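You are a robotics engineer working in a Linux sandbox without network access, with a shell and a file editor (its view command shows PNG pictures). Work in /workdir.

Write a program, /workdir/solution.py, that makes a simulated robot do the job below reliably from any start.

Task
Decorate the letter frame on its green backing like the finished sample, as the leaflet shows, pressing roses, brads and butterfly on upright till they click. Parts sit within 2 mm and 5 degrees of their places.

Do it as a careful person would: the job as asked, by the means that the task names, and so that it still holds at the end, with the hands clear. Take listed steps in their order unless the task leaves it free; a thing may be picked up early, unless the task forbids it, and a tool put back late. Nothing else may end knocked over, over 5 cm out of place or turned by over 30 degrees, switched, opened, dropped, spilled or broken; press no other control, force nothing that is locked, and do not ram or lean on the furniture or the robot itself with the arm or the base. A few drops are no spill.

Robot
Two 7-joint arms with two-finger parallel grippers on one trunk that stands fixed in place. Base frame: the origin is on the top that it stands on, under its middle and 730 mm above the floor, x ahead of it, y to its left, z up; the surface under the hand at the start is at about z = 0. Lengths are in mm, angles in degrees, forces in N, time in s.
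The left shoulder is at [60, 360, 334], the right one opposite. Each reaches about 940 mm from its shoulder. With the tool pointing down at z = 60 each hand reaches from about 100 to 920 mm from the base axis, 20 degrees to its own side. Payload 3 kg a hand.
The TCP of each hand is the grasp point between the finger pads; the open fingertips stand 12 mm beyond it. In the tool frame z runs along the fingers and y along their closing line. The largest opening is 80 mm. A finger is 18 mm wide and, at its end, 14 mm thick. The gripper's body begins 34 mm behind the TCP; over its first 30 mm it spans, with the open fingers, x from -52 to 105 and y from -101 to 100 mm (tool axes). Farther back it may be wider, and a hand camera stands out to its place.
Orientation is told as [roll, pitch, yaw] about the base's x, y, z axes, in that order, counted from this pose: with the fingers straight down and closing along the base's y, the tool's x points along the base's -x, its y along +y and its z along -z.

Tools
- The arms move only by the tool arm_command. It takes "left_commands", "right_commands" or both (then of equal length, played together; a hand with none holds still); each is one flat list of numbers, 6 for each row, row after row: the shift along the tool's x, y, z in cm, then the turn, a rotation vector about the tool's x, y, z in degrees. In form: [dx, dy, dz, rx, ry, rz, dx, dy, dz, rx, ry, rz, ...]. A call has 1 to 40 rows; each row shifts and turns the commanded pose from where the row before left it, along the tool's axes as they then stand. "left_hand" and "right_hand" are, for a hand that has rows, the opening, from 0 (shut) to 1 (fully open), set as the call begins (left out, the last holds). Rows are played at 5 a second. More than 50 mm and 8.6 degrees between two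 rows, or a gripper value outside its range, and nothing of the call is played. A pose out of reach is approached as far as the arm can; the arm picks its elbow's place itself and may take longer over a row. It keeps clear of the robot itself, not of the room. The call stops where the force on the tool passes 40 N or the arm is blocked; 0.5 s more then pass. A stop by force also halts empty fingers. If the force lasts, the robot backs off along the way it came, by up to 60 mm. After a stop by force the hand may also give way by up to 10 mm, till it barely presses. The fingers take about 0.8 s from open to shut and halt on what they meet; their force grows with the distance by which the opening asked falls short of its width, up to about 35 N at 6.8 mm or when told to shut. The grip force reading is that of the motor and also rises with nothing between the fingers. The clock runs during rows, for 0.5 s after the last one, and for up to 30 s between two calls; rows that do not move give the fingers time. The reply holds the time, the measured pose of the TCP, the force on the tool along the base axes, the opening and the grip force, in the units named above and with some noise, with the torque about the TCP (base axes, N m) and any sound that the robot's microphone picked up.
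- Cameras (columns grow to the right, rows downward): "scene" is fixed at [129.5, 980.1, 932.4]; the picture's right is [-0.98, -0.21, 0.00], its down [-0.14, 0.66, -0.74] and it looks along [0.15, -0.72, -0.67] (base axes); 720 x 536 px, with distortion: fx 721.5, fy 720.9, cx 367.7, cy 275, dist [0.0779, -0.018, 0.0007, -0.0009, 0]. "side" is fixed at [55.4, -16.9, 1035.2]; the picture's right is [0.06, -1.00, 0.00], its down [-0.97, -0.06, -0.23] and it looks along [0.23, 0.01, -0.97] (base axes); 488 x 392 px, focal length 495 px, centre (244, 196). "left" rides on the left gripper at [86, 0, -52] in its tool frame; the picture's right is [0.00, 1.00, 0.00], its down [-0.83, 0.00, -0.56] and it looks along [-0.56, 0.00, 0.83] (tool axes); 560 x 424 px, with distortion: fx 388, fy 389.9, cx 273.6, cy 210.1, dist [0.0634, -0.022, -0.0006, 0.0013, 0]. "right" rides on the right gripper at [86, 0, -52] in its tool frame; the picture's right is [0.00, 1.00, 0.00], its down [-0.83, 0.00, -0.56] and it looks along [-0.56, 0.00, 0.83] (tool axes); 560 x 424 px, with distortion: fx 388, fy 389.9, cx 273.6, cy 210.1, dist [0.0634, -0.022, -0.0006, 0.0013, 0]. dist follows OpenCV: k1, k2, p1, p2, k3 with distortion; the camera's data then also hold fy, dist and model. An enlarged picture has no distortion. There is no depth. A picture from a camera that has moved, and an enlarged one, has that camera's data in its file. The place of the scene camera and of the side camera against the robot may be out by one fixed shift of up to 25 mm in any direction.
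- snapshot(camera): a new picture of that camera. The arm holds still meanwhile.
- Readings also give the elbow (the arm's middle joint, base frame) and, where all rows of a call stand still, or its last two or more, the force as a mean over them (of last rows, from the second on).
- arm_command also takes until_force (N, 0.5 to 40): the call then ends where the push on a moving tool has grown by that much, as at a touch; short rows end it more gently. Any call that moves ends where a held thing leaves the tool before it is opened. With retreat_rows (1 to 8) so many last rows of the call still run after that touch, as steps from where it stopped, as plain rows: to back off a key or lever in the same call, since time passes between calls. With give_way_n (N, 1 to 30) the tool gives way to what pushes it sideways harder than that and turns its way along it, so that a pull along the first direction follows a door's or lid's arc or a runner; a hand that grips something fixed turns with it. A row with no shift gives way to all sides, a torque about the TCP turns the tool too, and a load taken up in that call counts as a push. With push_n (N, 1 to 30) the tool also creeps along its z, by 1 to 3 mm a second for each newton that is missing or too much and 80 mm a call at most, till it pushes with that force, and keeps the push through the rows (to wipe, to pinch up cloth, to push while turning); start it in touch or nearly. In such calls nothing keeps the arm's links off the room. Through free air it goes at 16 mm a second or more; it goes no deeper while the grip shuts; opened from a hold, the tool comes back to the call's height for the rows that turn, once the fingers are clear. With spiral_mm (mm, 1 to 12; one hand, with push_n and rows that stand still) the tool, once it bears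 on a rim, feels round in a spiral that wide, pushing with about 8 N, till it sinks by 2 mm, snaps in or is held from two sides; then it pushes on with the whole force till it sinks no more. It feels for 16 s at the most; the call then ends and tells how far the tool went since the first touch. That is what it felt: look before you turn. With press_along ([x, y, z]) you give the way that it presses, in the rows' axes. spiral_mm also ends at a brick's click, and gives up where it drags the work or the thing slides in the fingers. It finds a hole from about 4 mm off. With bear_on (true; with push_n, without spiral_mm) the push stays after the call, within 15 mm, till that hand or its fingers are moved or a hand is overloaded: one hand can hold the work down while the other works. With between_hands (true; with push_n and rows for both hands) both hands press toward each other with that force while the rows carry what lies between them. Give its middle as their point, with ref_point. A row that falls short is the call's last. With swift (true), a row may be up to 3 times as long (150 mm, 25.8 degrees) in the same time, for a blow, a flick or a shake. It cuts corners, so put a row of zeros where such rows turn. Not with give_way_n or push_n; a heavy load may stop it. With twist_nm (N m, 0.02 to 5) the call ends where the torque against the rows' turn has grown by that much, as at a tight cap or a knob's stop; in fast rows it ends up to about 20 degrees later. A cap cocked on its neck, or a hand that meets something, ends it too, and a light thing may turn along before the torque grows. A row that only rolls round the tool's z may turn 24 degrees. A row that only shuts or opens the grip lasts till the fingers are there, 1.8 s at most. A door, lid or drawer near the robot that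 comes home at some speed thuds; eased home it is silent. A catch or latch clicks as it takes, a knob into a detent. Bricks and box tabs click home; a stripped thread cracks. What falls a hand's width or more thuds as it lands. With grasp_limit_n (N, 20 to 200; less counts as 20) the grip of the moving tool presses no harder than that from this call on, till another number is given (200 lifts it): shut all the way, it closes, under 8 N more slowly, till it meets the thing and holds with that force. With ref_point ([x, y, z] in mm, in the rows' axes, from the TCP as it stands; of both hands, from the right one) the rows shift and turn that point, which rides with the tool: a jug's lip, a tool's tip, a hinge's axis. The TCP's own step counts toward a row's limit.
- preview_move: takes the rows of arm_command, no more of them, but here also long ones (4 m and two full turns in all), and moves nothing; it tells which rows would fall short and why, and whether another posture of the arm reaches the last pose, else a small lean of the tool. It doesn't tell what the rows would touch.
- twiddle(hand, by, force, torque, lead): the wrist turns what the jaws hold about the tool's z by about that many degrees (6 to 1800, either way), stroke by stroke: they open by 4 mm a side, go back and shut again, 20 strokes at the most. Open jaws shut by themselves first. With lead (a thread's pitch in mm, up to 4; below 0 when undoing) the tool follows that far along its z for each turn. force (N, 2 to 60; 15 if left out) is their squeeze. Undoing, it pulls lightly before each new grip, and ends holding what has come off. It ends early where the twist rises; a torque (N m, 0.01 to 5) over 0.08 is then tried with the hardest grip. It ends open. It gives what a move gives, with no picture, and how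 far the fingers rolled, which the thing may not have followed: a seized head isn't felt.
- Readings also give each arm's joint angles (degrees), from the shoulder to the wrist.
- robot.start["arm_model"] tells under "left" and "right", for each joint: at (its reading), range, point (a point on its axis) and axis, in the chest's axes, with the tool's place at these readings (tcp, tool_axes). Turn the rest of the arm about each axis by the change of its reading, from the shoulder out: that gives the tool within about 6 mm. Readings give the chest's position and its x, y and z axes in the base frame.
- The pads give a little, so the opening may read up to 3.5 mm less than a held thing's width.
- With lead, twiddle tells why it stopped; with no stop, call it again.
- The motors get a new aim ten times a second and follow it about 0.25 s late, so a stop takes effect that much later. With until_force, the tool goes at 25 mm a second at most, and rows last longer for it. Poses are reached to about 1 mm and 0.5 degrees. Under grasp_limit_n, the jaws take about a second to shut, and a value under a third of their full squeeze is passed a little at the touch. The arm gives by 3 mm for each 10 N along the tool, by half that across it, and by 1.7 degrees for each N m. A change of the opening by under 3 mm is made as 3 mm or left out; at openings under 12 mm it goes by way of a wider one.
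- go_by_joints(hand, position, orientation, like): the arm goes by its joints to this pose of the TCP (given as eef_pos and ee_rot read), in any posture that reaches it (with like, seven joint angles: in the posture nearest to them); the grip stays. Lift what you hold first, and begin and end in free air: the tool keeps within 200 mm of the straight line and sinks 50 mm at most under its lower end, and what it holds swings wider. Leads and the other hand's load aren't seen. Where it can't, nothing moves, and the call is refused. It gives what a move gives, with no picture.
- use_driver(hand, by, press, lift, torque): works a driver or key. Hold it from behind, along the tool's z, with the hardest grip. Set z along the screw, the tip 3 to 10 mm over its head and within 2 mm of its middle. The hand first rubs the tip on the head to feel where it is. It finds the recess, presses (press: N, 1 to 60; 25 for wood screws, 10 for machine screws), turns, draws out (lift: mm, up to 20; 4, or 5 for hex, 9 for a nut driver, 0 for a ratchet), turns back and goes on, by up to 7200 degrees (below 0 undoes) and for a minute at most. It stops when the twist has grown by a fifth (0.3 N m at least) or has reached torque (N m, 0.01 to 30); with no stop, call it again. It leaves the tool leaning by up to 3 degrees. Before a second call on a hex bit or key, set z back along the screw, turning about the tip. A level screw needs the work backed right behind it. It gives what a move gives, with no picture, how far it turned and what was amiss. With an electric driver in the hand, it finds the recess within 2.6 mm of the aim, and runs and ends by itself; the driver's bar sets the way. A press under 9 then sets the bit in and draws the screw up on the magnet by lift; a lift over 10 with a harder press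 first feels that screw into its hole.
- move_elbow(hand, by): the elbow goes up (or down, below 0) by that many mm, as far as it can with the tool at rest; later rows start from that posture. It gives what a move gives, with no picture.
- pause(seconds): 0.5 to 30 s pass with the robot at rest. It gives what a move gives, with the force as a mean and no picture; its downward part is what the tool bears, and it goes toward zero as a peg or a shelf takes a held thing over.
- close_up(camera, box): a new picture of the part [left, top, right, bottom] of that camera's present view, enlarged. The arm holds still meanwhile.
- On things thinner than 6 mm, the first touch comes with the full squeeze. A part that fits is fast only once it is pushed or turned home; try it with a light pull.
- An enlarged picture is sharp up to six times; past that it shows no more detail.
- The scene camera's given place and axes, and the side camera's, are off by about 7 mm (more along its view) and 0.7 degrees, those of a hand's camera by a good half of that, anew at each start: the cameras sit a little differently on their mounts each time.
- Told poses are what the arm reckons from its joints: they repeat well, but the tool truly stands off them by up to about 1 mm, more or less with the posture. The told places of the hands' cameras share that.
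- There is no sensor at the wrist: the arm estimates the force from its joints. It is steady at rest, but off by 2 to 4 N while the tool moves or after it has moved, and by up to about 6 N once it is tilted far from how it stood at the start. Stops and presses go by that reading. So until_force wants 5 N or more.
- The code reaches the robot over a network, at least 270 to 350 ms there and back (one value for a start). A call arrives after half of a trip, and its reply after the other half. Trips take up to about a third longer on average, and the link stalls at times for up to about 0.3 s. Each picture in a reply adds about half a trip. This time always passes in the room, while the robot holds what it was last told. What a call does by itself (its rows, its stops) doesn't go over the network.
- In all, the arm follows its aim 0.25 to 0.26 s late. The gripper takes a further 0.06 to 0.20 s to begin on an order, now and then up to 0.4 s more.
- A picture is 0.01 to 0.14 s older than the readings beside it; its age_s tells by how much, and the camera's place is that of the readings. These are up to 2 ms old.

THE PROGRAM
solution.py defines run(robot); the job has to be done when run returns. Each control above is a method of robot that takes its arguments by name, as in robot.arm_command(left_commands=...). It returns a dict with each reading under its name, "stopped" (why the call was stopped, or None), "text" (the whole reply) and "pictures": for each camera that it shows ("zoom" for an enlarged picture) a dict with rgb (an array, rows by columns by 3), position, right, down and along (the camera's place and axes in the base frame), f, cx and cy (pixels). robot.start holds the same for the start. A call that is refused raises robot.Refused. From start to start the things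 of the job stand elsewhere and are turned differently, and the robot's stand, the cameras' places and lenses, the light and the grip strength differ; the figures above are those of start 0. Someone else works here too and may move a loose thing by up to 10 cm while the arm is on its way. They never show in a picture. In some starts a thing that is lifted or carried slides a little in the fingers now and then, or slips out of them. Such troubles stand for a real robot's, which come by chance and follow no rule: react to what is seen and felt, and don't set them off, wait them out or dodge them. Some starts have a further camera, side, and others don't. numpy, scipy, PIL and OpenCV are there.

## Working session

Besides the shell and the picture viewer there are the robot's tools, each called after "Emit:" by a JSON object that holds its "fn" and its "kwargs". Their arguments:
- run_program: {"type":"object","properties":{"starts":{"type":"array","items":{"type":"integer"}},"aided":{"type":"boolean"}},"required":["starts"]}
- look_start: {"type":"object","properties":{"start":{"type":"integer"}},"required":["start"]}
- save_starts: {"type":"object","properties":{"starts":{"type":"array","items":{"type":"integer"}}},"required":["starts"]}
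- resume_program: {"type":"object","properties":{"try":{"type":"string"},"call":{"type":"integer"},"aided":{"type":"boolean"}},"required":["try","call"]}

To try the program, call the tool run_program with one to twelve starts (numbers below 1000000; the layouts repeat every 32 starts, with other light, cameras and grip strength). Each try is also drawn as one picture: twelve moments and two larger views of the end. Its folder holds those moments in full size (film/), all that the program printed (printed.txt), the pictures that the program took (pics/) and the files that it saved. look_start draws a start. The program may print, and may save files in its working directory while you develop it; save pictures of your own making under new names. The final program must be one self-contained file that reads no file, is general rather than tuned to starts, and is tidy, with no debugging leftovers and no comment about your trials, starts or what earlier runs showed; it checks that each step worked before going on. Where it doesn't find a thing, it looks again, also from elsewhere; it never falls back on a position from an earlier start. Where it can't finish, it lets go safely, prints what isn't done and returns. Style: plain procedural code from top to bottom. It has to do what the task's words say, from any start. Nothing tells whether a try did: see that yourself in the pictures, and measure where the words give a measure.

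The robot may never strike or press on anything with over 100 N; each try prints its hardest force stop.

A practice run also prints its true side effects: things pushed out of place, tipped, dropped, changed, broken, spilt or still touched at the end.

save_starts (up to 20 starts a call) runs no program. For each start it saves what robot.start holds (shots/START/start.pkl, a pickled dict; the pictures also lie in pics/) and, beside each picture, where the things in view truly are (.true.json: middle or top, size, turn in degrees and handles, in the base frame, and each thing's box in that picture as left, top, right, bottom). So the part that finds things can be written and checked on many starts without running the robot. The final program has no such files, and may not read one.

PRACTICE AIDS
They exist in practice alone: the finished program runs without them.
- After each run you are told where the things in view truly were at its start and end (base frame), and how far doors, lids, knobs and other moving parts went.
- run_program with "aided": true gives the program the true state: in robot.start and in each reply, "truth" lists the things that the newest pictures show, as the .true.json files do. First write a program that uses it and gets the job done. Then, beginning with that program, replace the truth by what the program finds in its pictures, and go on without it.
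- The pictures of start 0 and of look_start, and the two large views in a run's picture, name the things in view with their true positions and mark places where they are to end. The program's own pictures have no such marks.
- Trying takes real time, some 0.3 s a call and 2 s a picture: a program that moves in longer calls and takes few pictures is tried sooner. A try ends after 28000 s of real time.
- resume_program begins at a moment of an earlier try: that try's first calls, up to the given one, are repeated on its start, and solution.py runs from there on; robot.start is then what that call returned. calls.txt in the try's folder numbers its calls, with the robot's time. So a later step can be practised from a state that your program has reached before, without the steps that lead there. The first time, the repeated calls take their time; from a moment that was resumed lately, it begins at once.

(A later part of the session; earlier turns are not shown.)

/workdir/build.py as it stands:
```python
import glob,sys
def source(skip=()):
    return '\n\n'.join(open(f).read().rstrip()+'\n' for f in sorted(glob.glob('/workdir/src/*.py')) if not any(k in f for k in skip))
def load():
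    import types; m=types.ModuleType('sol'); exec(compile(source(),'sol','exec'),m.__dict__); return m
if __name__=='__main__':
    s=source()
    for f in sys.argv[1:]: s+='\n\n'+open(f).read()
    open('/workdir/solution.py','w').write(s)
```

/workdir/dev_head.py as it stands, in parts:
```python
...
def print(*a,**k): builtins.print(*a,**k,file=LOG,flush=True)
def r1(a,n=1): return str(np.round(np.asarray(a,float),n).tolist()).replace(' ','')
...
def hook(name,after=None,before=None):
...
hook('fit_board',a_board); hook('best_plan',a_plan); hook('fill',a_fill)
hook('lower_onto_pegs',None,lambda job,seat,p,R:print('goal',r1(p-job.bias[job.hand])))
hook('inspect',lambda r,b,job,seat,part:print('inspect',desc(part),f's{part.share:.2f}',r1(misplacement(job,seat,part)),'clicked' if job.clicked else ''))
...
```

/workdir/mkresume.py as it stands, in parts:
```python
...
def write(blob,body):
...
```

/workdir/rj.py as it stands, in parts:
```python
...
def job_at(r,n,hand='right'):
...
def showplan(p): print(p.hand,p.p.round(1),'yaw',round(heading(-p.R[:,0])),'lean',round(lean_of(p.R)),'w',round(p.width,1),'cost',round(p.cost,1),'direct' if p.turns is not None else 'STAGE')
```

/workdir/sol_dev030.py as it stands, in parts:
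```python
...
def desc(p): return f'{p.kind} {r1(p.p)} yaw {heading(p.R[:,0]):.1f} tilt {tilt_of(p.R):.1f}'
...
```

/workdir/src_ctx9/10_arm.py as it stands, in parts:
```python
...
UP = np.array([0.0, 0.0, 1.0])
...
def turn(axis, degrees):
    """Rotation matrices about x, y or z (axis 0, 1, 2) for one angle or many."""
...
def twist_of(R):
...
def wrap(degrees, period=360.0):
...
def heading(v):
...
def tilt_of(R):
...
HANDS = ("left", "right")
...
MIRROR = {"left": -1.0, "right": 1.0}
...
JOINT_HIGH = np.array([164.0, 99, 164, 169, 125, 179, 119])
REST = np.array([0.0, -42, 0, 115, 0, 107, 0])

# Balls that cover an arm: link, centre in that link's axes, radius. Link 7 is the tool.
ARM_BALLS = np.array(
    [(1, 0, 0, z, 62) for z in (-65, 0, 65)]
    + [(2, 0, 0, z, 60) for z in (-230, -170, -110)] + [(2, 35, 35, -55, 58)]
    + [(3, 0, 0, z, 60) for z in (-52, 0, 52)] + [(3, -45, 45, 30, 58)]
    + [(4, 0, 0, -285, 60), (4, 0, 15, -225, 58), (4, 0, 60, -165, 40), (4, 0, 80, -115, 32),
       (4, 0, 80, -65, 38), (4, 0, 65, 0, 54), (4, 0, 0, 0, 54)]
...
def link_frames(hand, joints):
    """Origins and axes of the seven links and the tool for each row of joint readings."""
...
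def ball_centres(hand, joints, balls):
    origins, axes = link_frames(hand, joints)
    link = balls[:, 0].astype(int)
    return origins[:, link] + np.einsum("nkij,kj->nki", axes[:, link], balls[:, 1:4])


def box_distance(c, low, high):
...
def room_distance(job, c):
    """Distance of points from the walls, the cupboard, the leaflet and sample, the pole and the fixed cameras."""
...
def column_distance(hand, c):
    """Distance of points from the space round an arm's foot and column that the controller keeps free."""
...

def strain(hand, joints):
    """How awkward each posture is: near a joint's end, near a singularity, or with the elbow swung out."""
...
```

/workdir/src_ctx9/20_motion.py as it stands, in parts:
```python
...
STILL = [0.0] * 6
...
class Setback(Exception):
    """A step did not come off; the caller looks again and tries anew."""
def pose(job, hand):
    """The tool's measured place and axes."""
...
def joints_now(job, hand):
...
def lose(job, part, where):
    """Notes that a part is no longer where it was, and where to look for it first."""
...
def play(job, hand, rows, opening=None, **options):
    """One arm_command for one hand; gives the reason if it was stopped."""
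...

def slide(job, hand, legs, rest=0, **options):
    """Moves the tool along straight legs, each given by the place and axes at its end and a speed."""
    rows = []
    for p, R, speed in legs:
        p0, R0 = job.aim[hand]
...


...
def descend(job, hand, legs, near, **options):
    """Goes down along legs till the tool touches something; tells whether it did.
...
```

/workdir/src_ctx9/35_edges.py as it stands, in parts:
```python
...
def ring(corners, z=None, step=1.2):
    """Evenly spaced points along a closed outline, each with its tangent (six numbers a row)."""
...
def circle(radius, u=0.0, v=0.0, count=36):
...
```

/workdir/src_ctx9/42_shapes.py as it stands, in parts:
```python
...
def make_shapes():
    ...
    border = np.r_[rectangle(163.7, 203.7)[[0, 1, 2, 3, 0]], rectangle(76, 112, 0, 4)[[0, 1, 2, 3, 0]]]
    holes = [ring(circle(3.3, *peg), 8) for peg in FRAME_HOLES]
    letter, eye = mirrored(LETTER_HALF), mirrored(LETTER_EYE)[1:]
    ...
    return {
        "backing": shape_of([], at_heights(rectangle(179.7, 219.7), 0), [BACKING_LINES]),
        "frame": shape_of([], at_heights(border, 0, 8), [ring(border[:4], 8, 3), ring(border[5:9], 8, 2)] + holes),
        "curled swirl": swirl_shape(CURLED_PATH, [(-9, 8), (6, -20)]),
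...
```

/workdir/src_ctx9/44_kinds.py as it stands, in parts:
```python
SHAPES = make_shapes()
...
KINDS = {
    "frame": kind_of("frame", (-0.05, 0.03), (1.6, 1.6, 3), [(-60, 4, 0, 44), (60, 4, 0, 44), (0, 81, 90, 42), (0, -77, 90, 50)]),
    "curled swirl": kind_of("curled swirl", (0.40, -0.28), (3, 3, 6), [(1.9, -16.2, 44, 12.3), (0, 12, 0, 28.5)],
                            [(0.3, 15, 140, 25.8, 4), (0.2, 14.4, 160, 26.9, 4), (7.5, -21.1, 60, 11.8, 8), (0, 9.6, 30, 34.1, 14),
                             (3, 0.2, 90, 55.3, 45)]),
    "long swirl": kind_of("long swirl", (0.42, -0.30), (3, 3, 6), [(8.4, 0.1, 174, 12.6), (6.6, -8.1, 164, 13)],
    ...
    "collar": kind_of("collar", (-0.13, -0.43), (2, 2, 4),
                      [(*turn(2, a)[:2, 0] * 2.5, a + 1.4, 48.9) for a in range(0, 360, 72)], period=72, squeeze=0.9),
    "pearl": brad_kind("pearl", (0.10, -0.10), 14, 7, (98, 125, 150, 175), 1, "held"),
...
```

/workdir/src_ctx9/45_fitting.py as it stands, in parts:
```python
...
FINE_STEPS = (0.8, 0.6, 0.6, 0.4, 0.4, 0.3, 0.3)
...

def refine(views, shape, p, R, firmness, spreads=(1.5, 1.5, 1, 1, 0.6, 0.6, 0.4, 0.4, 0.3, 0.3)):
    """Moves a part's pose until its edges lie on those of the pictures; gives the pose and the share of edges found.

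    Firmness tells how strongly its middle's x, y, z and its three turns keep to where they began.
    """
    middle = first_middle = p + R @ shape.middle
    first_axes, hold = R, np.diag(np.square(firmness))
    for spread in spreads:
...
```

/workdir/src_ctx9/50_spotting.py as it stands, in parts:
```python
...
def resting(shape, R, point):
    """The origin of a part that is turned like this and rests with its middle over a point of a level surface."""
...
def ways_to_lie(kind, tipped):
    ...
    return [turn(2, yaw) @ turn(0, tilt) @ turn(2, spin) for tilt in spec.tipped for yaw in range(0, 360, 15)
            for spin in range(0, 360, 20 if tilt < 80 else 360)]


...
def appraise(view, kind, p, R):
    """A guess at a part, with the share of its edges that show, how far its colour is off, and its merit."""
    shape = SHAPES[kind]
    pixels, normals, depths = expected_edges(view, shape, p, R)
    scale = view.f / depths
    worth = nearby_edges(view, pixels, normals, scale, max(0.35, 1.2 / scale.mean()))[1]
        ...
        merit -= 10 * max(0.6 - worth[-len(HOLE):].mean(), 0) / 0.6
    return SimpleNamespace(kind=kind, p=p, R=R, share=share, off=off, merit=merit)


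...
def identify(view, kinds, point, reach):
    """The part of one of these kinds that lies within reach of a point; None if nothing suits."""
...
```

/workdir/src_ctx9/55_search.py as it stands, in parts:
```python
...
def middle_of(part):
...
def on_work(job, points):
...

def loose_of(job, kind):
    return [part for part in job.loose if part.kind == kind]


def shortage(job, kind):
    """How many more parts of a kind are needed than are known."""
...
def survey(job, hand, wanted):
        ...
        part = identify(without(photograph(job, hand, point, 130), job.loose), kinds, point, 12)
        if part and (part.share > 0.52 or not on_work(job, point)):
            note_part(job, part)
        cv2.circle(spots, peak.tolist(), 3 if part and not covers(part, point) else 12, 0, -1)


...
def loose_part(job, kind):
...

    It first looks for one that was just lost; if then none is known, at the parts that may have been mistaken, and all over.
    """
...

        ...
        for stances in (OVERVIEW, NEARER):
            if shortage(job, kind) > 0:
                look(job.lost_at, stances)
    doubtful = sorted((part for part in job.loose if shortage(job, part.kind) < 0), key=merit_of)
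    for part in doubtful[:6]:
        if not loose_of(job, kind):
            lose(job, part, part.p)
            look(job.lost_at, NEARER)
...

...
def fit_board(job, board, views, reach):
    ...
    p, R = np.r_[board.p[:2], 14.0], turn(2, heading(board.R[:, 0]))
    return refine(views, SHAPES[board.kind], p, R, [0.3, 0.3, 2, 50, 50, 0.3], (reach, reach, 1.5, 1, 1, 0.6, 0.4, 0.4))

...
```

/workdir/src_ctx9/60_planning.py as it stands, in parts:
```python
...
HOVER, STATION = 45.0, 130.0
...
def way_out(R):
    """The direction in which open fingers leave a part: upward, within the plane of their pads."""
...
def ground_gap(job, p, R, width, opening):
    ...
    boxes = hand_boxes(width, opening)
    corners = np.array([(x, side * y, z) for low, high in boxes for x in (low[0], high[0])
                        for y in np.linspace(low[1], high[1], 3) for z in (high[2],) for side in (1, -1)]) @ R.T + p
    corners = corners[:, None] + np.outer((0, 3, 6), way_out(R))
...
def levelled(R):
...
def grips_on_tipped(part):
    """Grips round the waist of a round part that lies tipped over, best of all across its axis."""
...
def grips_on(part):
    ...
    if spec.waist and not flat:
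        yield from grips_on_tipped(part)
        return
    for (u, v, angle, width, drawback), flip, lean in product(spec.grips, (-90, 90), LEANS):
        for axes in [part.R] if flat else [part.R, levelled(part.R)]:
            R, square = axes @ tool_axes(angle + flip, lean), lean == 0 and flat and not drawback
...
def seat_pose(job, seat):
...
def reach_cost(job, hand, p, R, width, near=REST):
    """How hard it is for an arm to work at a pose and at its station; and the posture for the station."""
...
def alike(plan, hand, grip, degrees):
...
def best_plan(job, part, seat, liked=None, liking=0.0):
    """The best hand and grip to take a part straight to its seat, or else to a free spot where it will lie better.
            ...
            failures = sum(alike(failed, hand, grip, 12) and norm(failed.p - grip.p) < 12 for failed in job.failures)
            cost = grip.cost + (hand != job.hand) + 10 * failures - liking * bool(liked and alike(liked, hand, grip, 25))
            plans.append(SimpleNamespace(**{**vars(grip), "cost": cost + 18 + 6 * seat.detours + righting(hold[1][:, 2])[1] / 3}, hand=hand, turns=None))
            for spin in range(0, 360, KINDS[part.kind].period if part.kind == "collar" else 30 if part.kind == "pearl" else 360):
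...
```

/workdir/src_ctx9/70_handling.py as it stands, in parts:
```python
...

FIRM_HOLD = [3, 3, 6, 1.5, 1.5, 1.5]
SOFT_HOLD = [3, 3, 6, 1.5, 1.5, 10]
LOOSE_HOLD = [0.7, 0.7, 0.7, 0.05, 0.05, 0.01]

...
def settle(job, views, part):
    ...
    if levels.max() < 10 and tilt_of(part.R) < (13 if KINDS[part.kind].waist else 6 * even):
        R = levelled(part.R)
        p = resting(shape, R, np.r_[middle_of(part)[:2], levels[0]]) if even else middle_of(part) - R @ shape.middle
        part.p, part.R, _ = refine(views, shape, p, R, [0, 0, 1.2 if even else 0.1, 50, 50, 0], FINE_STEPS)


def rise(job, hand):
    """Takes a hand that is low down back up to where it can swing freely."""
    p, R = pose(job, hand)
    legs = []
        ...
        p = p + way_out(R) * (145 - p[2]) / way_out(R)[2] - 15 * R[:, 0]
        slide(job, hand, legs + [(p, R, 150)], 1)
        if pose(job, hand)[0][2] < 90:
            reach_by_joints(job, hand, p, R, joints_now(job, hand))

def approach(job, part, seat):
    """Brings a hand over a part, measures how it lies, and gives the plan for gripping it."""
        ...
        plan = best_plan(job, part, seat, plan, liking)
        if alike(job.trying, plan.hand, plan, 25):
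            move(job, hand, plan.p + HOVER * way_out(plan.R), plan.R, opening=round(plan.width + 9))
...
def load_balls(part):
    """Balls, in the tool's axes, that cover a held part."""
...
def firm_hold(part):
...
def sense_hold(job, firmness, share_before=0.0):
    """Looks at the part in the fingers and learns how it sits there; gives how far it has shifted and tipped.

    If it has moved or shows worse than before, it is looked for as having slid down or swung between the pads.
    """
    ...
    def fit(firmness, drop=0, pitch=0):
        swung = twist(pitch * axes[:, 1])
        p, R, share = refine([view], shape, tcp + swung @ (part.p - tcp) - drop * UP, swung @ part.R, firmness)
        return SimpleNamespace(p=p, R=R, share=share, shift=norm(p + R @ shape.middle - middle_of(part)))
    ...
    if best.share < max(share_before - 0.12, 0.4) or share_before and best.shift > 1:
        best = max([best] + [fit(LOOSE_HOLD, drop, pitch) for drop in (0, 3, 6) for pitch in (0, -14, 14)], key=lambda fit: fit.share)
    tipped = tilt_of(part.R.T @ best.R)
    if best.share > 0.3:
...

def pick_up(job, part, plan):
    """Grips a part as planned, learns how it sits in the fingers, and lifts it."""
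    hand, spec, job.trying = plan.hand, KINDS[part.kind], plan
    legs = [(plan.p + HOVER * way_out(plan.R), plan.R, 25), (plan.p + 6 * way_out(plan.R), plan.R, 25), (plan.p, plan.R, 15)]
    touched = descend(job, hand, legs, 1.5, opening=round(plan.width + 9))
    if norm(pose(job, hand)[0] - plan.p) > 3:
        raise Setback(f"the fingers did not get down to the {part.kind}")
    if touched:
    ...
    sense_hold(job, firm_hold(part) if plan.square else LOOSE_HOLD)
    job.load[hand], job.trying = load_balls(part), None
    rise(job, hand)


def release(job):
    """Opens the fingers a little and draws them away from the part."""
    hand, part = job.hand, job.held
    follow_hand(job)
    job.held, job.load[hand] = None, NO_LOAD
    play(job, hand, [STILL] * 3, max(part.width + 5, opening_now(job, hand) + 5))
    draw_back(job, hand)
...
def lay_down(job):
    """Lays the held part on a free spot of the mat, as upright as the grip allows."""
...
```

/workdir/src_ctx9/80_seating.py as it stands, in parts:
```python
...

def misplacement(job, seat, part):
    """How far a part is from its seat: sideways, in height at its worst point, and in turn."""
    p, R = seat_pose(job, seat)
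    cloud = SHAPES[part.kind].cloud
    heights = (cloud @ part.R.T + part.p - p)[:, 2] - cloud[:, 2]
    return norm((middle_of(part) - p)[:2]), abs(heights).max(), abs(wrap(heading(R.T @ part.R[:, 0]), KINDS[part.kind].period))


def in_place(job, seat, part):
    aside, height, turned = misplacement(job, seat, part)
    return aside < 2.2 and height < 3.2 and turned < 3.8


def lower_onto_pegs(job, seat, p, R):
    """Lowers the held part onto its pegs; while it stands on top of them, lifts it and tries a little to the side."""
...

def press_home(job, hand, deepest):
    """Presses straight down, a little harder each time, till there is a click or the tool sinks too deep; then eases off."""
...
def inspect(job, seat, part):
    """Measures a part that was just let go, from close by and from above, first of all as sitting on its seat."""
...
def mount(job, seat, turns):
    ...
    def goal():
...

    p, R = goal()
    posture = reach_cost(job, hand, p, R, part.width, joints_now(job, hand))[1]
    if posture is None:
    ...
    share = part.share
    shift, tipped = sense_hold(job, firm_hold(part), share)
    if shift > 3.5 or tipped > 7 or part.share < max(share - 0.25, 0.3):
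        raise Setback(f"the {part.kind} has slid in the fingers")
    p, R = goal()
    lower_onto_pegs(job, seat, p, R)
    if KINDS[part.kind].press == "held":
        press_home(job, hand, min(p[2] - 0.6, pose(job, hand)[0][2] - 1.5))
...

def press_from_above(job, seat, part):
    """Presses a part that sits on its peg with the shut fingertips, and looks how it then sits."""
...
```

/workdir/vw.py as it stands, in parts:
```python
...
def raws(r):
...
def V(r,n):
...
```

```bash
cd /workdir && cat > ed.py <<'E'
def sub(f,a,b,n=1):
    f='/workdir/src/'+f; s=open(f).read()
    assert s.count(a)==n,(f,a[:60],s.count(a))
    open(f,'w').write(s.replace(a,b))
E
python3 - <<'E'
from ed import sub
# frame's edges
sub('42_shapes.py','[ring(circle(3.3, *peg), 8) for','[ring(circle(3.3, *peg), 7.5) for')
sub('42_shapes.py','[ring(border[:4], 8, 3), ring(border[5:9], 8, 2)]','[ring(border[:4], 7.5, 3), ring(border[5:9], 7.5, 2)]')
sub('55_search.py','[0.3, 0.3, 2, 50, 50, 0.3], (reach','[0.3, 0.3, 10, 50, 50, 0.3], (reach')
# firmness in other axes
sub('45_fitting.py','spreads=(1.5, 1.5, 1, 1, 0.6, 0.6, 0.4, 0.4, 0.3, 0.3)):','spreads=(1.5, 1.5, 1, 1, 0.6, 0.6, 0.4, 0.4, 0.3, 0.3), axes=np.eye(3)):')
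sub('45_fitting.py',"its middle's x, y, z and its three turns keep to where they began.","its middle and its turn keep to where they began, along and about each of the axes.")
sub('45_fitting.py','first_axes, hold = R, np.diag(np.square(firmness))','''weighing = np.kron(np.eye(2), axes) * firmness
    first_axes, hold = R, weighing @ weighing.T''')
# guard
sub('10_arm.py','''def strain(hand, joints):''','''def jacobians(hand, joints):
    """How the tool shifts and turns for each radian of each joint's reading."""
    s = MIRROR[hand]
    origins, axes = link_frames(hand, joints)
    spins = axes[:, :7, :, 2] * np.array([s, 1, s, -1, s, -1, s])[:, None]
    return np.concatenate([np.cross(spins, origins[:, 7:] - origins[:, :7]), spins], 2).transpose(0, 2, 1)


def strain(hand, joints):''')
sub('10_arm.py','''    origins, axes = link_frames(hand, joints)
    spin = axes[:, :7, :, 2]
    jacobian = np.concatenate([np.cross(spin, origins[:, 7:] - origins[:, :7]) / 300, spin], 2)
    weakest = np.linalg.svd(jacobian, compute_uv=False)[:, -1]
''','''    weakest = np.linalg.svd(jacobians(hand, joints) / LEVERS[:, None], compute_uv=False)[:, -1]
''')
sub('10_arm.py','''REST = np.array([0.0, -42, 0, 115, 0, 107, 0])
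''','''REST = np.array([0.0, -42, 0, 115, 0, 107, 0])
LEVERS = np.array([300.0, 300, 300, 1, 1, 1])
''')
sub('20_motion.py','''def slide(job, hand, legs, rest=0, **options):
    """Moves the tool along straight legs, each given by the place and axes at its end and a speed."""
    rows = []
''','''def postures_along(job, hand, legs):
    """The postures in which the controller will follow straight legs; it turns the joints as little as it can."""
    way, (p0, R0) = [joints_now(job, hand)], pose(job, hand)
    for p, R, _ in legs:
        change = np.r_[p - p0, np.radians(twist_of(R @ R0.T))] / LEVERS
        count = int(norm(change) / 0.03) + 1
        for _ in range(count):
            step = np.linalg.lstsq(jacobians(hand, way[-1])[0] / LEVERS[:, None], change / count, rcond=0.005)[0]
            way.append(way[-1] + np.degrees(step))
        p0, R0 = p, R
    return np.array(way)


def arm_stays_clear(job, hand, legs):
    """Whether the arm's links keep off the room and the table while the tool follows straight legs."""
    c = ball_centres(hand, postures_along(job, hand, legs), ARM_BALLS)
    gaps = (np.minimum(room_distance(job, c), c[..., 2] + 10) - ARM_BALLS[:, 4]).min(1)
    return gaps.min() > min(5, gaps[0] - 2)


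def slide(job, hand, legs, rest=0, **options):
    """Moves the tool along straight legs, each given by the place and axes at its end and a speed."""
    if not arm_stays_clear(job, hand, legs):
        raise Setback("the arm would brush against the room")
    rows = []
''')
sub('70_handling.py','''        slide(job, hand, legs + [(p, R, 150)], 1)
        if pose''','''        for way in (legs + [(p, R, 150)], legs):
            if way and arm_stays_clear(job, hand, way):
                slide(job, hand, way, 1)
                break
        if pose''')
sub('70_handling.py','''def approach(job, part, seat):''','''def leads_on(job, earlier, plan):
    """Whether the hand can go straight on to a plan's grip from where it stands for an earlier one."""
    legs = [(plan.p + height * way_out(plan.R), plan.R, 25) for height in (HOVER, 0)]
    return alike(earlier, plan.hand, plan, 25) and arm_stays_clear(job, plan.hand, legs)


def approach(job, part, seat):''')
sub('70_handling.py','if alike(job.trying, plan.hand, plan, 25):','if leads_on(job, job.trying, plan):',2)
sub('60_planning.py','''            cost = grip.cost + (hand != job.hand) + 10 * failures - liking * bool(liked and alike(liked, hand, grip, 25))
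''','''            bonus = liking * alike(liked, hand, grip, 25) + 3 * alike(liked, hand, grip, 8) if liked else 0
            cost = grip.cost + (hand != job.hand) + 10 * failures - bonus
''')
# ground gap
sub('60_planning.py','''for low, high in boxes for x in (low[0], high[0])
                        for y in np.linspace(low[1], high[1], 3) for z in (high[2],) for side in (1, -1)]) @ R.T + p''','''for low, high in boxes for x in np.linspace(low[0], high[0], 4)
                        for y in np.linspace(low[1], high[1], 5) for side in (1, -1)]) @ R.T + p''')
sub('60_planning.py','corners = np.array([(x, side * y, z) for','corners = np.array([(x, side * y, high[2]) for')
# slightly tilted round parts
sub('60_planning.py','''        yield from grips_on_tipped(part)
        return
''','''        yield from grips_on_tipped(part)
        if tilt_of(part.R) > 30:
            return
''')
# levels
sub('70_handling.py','''        R = levelled(part.R)
        p = resting(shape, R, np.r_[middle_of(part)[:2], levels[0]]) if even else middle_of(part) - R @ shape.middle
        part.p, part.R, _ = refine(views, shape, p, R, [0, 0, 1.2 if even else 0.1, 50, 50, 0], FINE_STEPS)
''','''        R = levelled(part.R)
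        level = levels[np.argmin(abs(levels - (middle_of(part) - R @ shape.middle)[2]))]
        p = resting(shape, R, np.r_[middle_of(part)[:2], level])
        part.p, part.R, _ = refine(views, shape, p, R, [0, 0, 5 if even or abs(level - part.p[2]) < 2 else 0.1, 50, 50, 0], FINE_STEPS)
''')
# hold
sub('70_handling.py','''FIRM_HOLD = [3, 3, 6, 1.5, 1.5, 1.5]
SOFT_HOLD = [3, 3, 6, 1.5, 1.5, 10]
''','''# How firmly a held part is taken to keep its pose, in the tool's axes. One picture cannot tell x from z; parts slide along z.
FIRM_HOLD = [6, 1, 1, 1.5, 1.5, 1.5]
SOFT_HOLD = [6, 1, 1, 1.5, 1.5, 10]
''')
sub('70_handling.py','swung @ part.R, firmness)','swung @ part.R, firmness, axes=axes)')
sub('70_handling.py','''        best = max([best] + [fit(LOOSE_HOLD, drop, pitch) for drop in (0, 3, 6) for pitch in (0, -14, 14)], key=lambda fit: fit.share)
''','''        slid = [best] + [fit(firmness, drop) for drop in (-3, 3, 6)]
        swung = [fit(LOOSE_HOLD, drop, pitch) for drop in (-3, 0, 3, 6) for pitch in (0, -14, 14)]
        best = (slid + swung)[np.argmax([fit.share + 0.06 for fit in slid] + [fit.share for fit in swung])]
''')
sub('70_handling.py','it is looked for as having slid down or swung','it is looked for as having slid or swung')
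sub('70_handling.py','''def pick_up(job, part, plan):
    """Grips a part as planned, learns how it sits in the fingers, and lifts it."""''','''def grasp(job, part, plan):
    """Grips a part as planned, and learns how it sits in the fingers."""''')
sub('70_handling.py','''    job.load[hand], job.trying = load_balls(part), None
    rise(job, hand)
''','''    job.load[hand], job.trying = load_balls(part), None
''')
# seating
sub('80_seating.py','''def in_place(job, seat, part):
    aside, height, turned = misplacement(job, seat, part)
    return aside < 2.2 and height < 3.2 and turned < 3.8
''','''def in_place(job, seat, part, turn_allowed=3.8):
    aside, height, turned = misplacement(job, seat, part)
    return aside < 2.2 and height < 3.5 and turned < turn_allowed
''')
sub('80_seating.py','''def press_home(job, hand, deepest):''','''def thread_onto_peg(job, seat, p, R):
    """Lowers a soft part onto its peg. It is held too lightly to feel a miss, so a look part way down has to tell."""
    hand, part, share = job.hand, job.held, job.held.share
    descend(job, hand, [(p + (seat.rise + 3.5) * UP, R, 25), (p + (seat.rise - 3.3) * UP, R, 8)], 1.5, rest=1)
    shift, tipped = sense_hold(job, SOFT_HOLD, share)
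    if pose(job, hand)[0][2] - p[2] > seat.rise - 1.3 or shift > 1.9 or tipped > 9 or part.share < max(share - 0.25, 0.3):
        raise Setback(f"the {seat.kind} has missed its peg")
    descend(job, hand, [(p - 0.8 * UP, R, 10)], 4)


def press_home(job, hand, deepest):''')
sub('80_seating.py','''    shift, tipped = sense_hold(job, firm_hold(part), share)
    if shift > 3.5 or tipped > 7 or part.share < max(share - 0.25, 0.3):
        raise Setback(f"the {part.kind} has slid in the fingers")
    p, R = goal()
    lower_onto_pegs(job, seat, p, R)
''','''    if sense_hold(job, firm_hold(part), share)[1] > 7 or part.share < max(share - 0.25, 0.3):
        raise Setback(f"the {part.kind} has slid in the fingers")
    p, R = goal()
    (thread_onto_peg if KINDS[part.kind].soft else lower_onto_pegs)(job, seat, p, R)
''')
sub('80_seating.py','''def press_from_above(job, seat, part):''','''def turn_on_peg(job, seat):
    """Turns the held part, which sits on its peg, the right way round, and looks how it then sits."""
    part, (p, R) = job.held, pose(job, job.hand)
    spin = turn(2, -turn_from_seat(job, seat, part))
    slide(job, job.hand, [(part.p + spin @ (p - part.p), spin @ R, 10)], 2)
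    release(job)
    inspect(job, seat, part)


def press_from_above(job, seat, part):''')
sub('80_seating.py','''def misplacement(job, seat, part):''','''def turn_from_seat(job, seat, part):
    return wrap(heading(seat_pose(job, seat)[1].T @ part.R[:, 0]), KINDS[part.kind].period)


def misplacement(job, seat, part):''')
sub('80_seating.py','''    p, R = seat_pose(job, seat)
    cloud = SHAPES[part.kind].cloud
''','''    p, cloud = seat_pose(job, seat)[0], SHAPES[part.kind].cloud
''')
sub('80_seating.py','abs(wrap(heading(R.T @ part.R[:, 0]), KINDS[part.kind].period))','abs(turn_from_seat(job, seat, part))')
sub('90_run.py','''        pick_up(job, part, plan)
        if plan.turns is None:
            seat.detours += 1
            lay_down(job)
            return False
        mount(job, seat, plan.turns)
''','''        grasp(job, part, plan)
        if (clicks or part.kind == "collar") and in_place(job, seat, part, 15):
            turn_on_peg(job, seat)
        elif plan.turns is None:
            seat.detours += 1
            lay_down(job)
            return False
        else:
            mount(job, seat, plan.turns)
''')
sub('80_seating.py','''    p, R = goal()
    posture = reach_cost(''','''    rise(job, hand)
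    p, R = goal()
    posture = reach_cost(''')
sub('70_handling.py','''    hand, part = job.hand, job.held
    play(job, hand, [STILL])
''','''    hand, part = job.hand, job.held
    rise(job, hand)
    play(job, hand, [STILL])
''')
# junk
sub('50_spotting.py','''    return SimpleNamespace(kind=kind, p=p, R=R, share=share''','''    if "brad" in kind and abs(R[2, 2]) < 0.35:
        merit -= 6
    return SimpleNamespace(kind=kind, p=p, R=R, share=share''')
sub('50_spotting.py','''how far its colour is off, and its merit."""''','''how far its colour is off, and its merit.

    Any straight edge looks much like a brad on its rim, and any disc like one upside down, so these need more proof.
    """''')
sub('50_spotting.py','for spin in range(0, 360, 20 if tilt < 80 else 360)]','for spin in range(0, spec.period, 18 if tilt < 80 else 360)]')
sub('44_kinds.py','period=72, squeeze=0.9)','tipped=(28, 50), period=72, squeeze=0.9)')
sub('55_search.py','''        if part and (part.share > 0.52 or not on_work(job, point)):
''','''        if part and in_the_open(job, middle_of(part)) and (part.share > 0.52 or not on_work(job, point)):
''')
sub('55_search.py','''def loose_of(job, kind):''','''def in_the_open(job, point):
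    """Whether a part can lie here, short of the display and the robot's feet."""
    return room_distance(job, point) > 6 and min(column_distance(hand, point) for hand in HANDS) > (-12 if point[0] > 100 else 15)


def loose_of(job, kind):''')
sub('55_search.py','''        if not loose_of(job, kind):
            lose(job, part, part.p)''','''        if shortage(job, kind) > 0:
            lose(job, part, part.p)''')
sub('55_search.py','''        if not loose_of(job, kind):
            job.lost_at = place''','''        if shortage(job, kind) > 0:
            job.lost_at = place''')
sub('55_search.py','''    It first looks for one that was just lost; if then none is known, at the parts that may have been mistaken, and all over.''','''    While too few are known it looks where one was just lost, then at the parts that may have been mistaken, and then all over.''')
E
python3 - <<'E'
s=open('/workdir/dev_head.py').read()
s=s.replace("hook('lower_onto_pegs',None,lambda job,seat,p,R:print('goal',r1(p-job.bias[job.hand])))","for f in('lower_onto_pegs','thread_onto_peg'): hook(f,None,lambda job,seat,p,R:print('goal',r1(p-job.bias[job.hand])))")
s+='''
def b_slide(job,hand,legs,*a,**k): return postures_along(job,hand,legs)
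def a_slide(r,way,job,hand,legs,*a,**k):
    J=joints_now(job,hand); c=ball_centres(hand,np.array([way[-1],J]),ARM_BALLS); gaps=(np.minimum(room_distance(job,c),c[...,2]+10)-ARM_BALLS[:,4]).min(1)
    if not r and (abs(J-way[-1]).max()>4 or gaps.min()<15): print('DRIFT',hand,r1(way[0],0),r1(way[-1],0),r1(J,0),'gaps',r1(gaps,0))
hook('slide',a_slide,b_slide)
'''
open('/workdir/dev_head.py','w').write(s)
E
grep -n "pick_up\|thread_onto\|lower_onto" mock.py t7.py mkresume.py rj.py | head; cat rj.py | head -30
```

```text
from vw import *
def job_at(r,n,hand='right'):
    d=raws(r)[n]
    job=SimpleNamespace(backing=SimpleNamespace(kind='backing',p=d['backing'][0],R=d['backing'][1]),fixed_cameras=[],load={h:NO_LOAD for h in HANDS},calibrated=list(HANDS),hand=hand,failures=[],
      loose=[SimpleNamespace(kind=k,p=p,R=R,merit=50) for k,p,R in d['parts']],
      seats=[SimpleNamespace(kind=k,base=b,place=np.array(p,float),rise=r,part=None,detours=0) for k,b,p,r in DESIGN],now={h+'_joint angles':REST for h in HANDS})
    for s,(k,p,R) in zip(job.seats,d['seated']): s.part=SimpleNamespace(kind=k,p=p,R=R)
    return job
def lean_of(R): return np.degrees(np.arctan2(R[2,0],-R[2,2]))
def showplan(p): print(p.hand,p.p.round(1),'yaw',round(heading(-p.R[:,0])),'lean',round(lean_of(p.R)),'w',round(p.width,1),'cost',round(p.cost,1),'direct' if p.turns is not None else 'STAGE')
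```

```bash
cd /workdir && cat > t12.py <<'E'
from rj import *
import time
job=job_at('030_start49',137)
for q in job.loose:
    if q.kind=='steel brad' and q.p[1]>300:
        print(desc(q)); t=time.time()
        for dz in (0,1,2,3):
            g=SimpleNamespace(**vars(q)); g.p=q.p+dz*UP; job.loose=[o for o in job.loose if not(o.kind=='steel brad' and o.p[1]>300)]+[g]
            try: showplan(best_plan(job,g,job.seats[11]))
            except Setback as e: print(e)
        print(time.time()-t)
for n in range(8,22):
    if any(k=='steel brad' and p[1]>300 for k,p,R in raws('030_start49')[n+1]['parts']): break
print(n); v=V('030_start49',n); g=identify(v,['steel brad'],np.array([205,316,3.]),10); print(desc(g))
cv2.imwrite('v/a.png',pic(v,[g]))
E
python3 t12.py; OMP_NUM_THREADS=1 timeout 550 python3 mock.py 17 1 0 | tail -5; grep -E 'Setback|SEAT|DRIFT|Error' /tmp/mock17/log.txt | cut -c1-150 | tail -22
```

```text
steel brad [203.3 318.    0.1] yaw 145.6 tilt 16.8
right [206.  316.8  21.6] yaw -23 lean 45 w 17.6 cost 45.4 STAGE
right [206.  316.8  21.6] yaw -23 lean 45 w 17.6 cost 24.9 STAGE
right [207.  316.4  20.4] yaw -49 lean 41 w 17.6 cost 20.6 STAGE
right [207.  316.4  20.4] yaw -49 lean 41 w 17.6 cost 20.1 STAGE
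0.6532008647918701
11
steel brad [204.1 318.    3.1] yaw 148.1 tilt 17.3 m27 s0.61 o0.05
SEAT frame [0.0,0.0,0.0] t 111.2 real 17 cpu 18 call 89 OK [0.0,0.0,0.0] yaw -0.1 tilt 0.0 [0.0,0.0,0.1] s0.85 
SEAT curled swirl [-65.0,70.0,8.0] t 142.1 real 19 cpu 19 call 110 OK [0.0,0.0,0.0] yaw 0.0 tilt 0.0 [0.0,0.0,0.0] s0.86 
SEAT long swirl [65.0,-60.0,8.0] t 177.6 real 20 cpu 21 call 133 OK [0.0,0.0,0.0] yaw -0.1 tilt 0.0 [0.0,0.0,0.1] s0.84 
SEAT letter [0.0,0.0,0.0] t 215.8 real 22 cpu 22 call 157 OK [0.0,0.0,0.0] yaw 0.0 tilt 0.0 [0.0,0.0,0.0] s0.80 
SEAT butterfly [0.0,81.0,8.0] t 275.5 real 24 cpu 24 call 194 OK [0.0,0.0,0.0] yaw -0.0 tilt 0.0 [0.0,0.0,0.0] s0.80 
SEAT collar [60.0,40.0,8.0] t 322.1 real 26 cpu 26 call 224 OK [0.0,0.0,0.0] yaw -0.0 tilt 0.0 [0.0,0.0,0.0] s0.88 
SEAT collar [-60.0,-26.0,8.0] t 412.1 real 29 cpu 29 call 282 OK [0.0,0.0,0.0] yaw -0.1 tilt 0.0 [0.0,0.0,0.1] s0.87 
SEAT pearl [70.0,78.0,8.0] t 450.0 real 30 cpu 30 call 307 OK [0.0,0.0,0.0] yaw -0.4 tilt 0.0 [0.0,0.0,0.4] s0.98 
SEAT pearl [47.0,89.0,8.0] t 486.2 real 32 cpu 32 call 331 OK [0.0,0.0,0.0] yaw 0.4 tilt 0.0 [0.0,0.0,0.4] s0.98 
SEAT brass brad [-20.0,-75.0,8.0] t 547.2 real 33 cpu 34 call 369 OK [0.0,0.0,0.0] yaw 0.1 tilt 0.0 [0.0,0.0,0.1] s0.95 
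SEAT steel brad [4.0,-75.0,8.0] t 636.5 real 37 cpu 37 call 424 OK [0.0,0.0,0.0] yaw 0.0 tilt 0.0 [0.0,0.0,0.0] s0.93 gave no click
SEAT steel brad [28.0,-75.0,8.0] t 723.9 real 40 cpu 40 call 478 OK [0.0,0.0,0.0] yaw -0.2 tilt 0.0 [0.0,0.0,0.2] s0.93 
SEAT teal rose [-62.0,21.0,8.0] t 774.8 real 41 cpu 42 call 509 OK [0.0,0.0,0.0] yaw 0.1 tilt 0.0 [0.0,0.0,0.1] s0.90 
SEAT teal rose [63.0,-5.0,8.0] t 845.2 real 45 cpu 46 call 553 OK [0.0,0.0,0.0] yaw 0.1 tilt 0.0 [0.0,0.0,0.1] s0.91 
SEAT teal rose [-55.0,-78.0,8.0] t 885.2 real 47 cpu 47 call 579 OK [0.0,0.0,0.0] yaw -0.1 tilt 0.0 [0.0,0.0,0.1] s0.90 
SEAT pink rose [60.0,40.0,16.0] t 956.7 real 51 cpu 51 call 624 OK [0.0,0.0,0.0] yaw 0.1 tilt 0.0 [0.0,0.0,0.1] s0.86 
SEAT cream rose [-60.0,-26.0,16.0] t 1008.7 real 53 cpu 53 call 658 OK [0.0,0.0,0.0] yaw -0.0 tilt 0.0 [0.0,0.0,0.0] s0.85 
```

View /workdir/v/a.png

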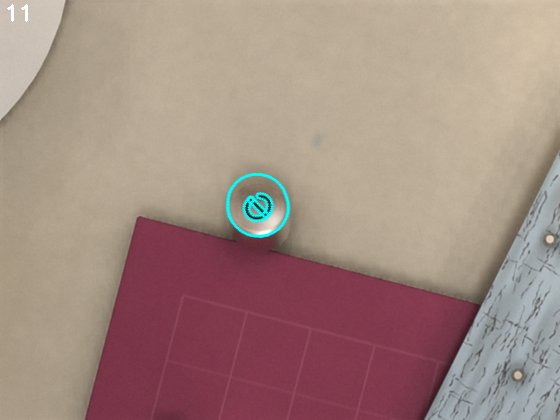

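```bash
cd /workdir && wc -l src/* && python3 build.py dev_head.py && wc -l solution.py
```

```text
   13 src/00_head.py
  189 src/10_arm.py
  234 src/20_motion.py
   92 src/30_pictures.py
  125 src/35_edges.py
   59 src/40_tables.py
   92 src/42_shapes.py
   61 src/44_kinds.py
   75 src/45_fitting.py
  154 src/50_spotting.py
  246 src/55_search.py
  184 src/60_planning.py
  217 src/70_handling.py
  126 src/80_seating.py
  140 src/90_run.py
 2007 total
2121 solution.py
```

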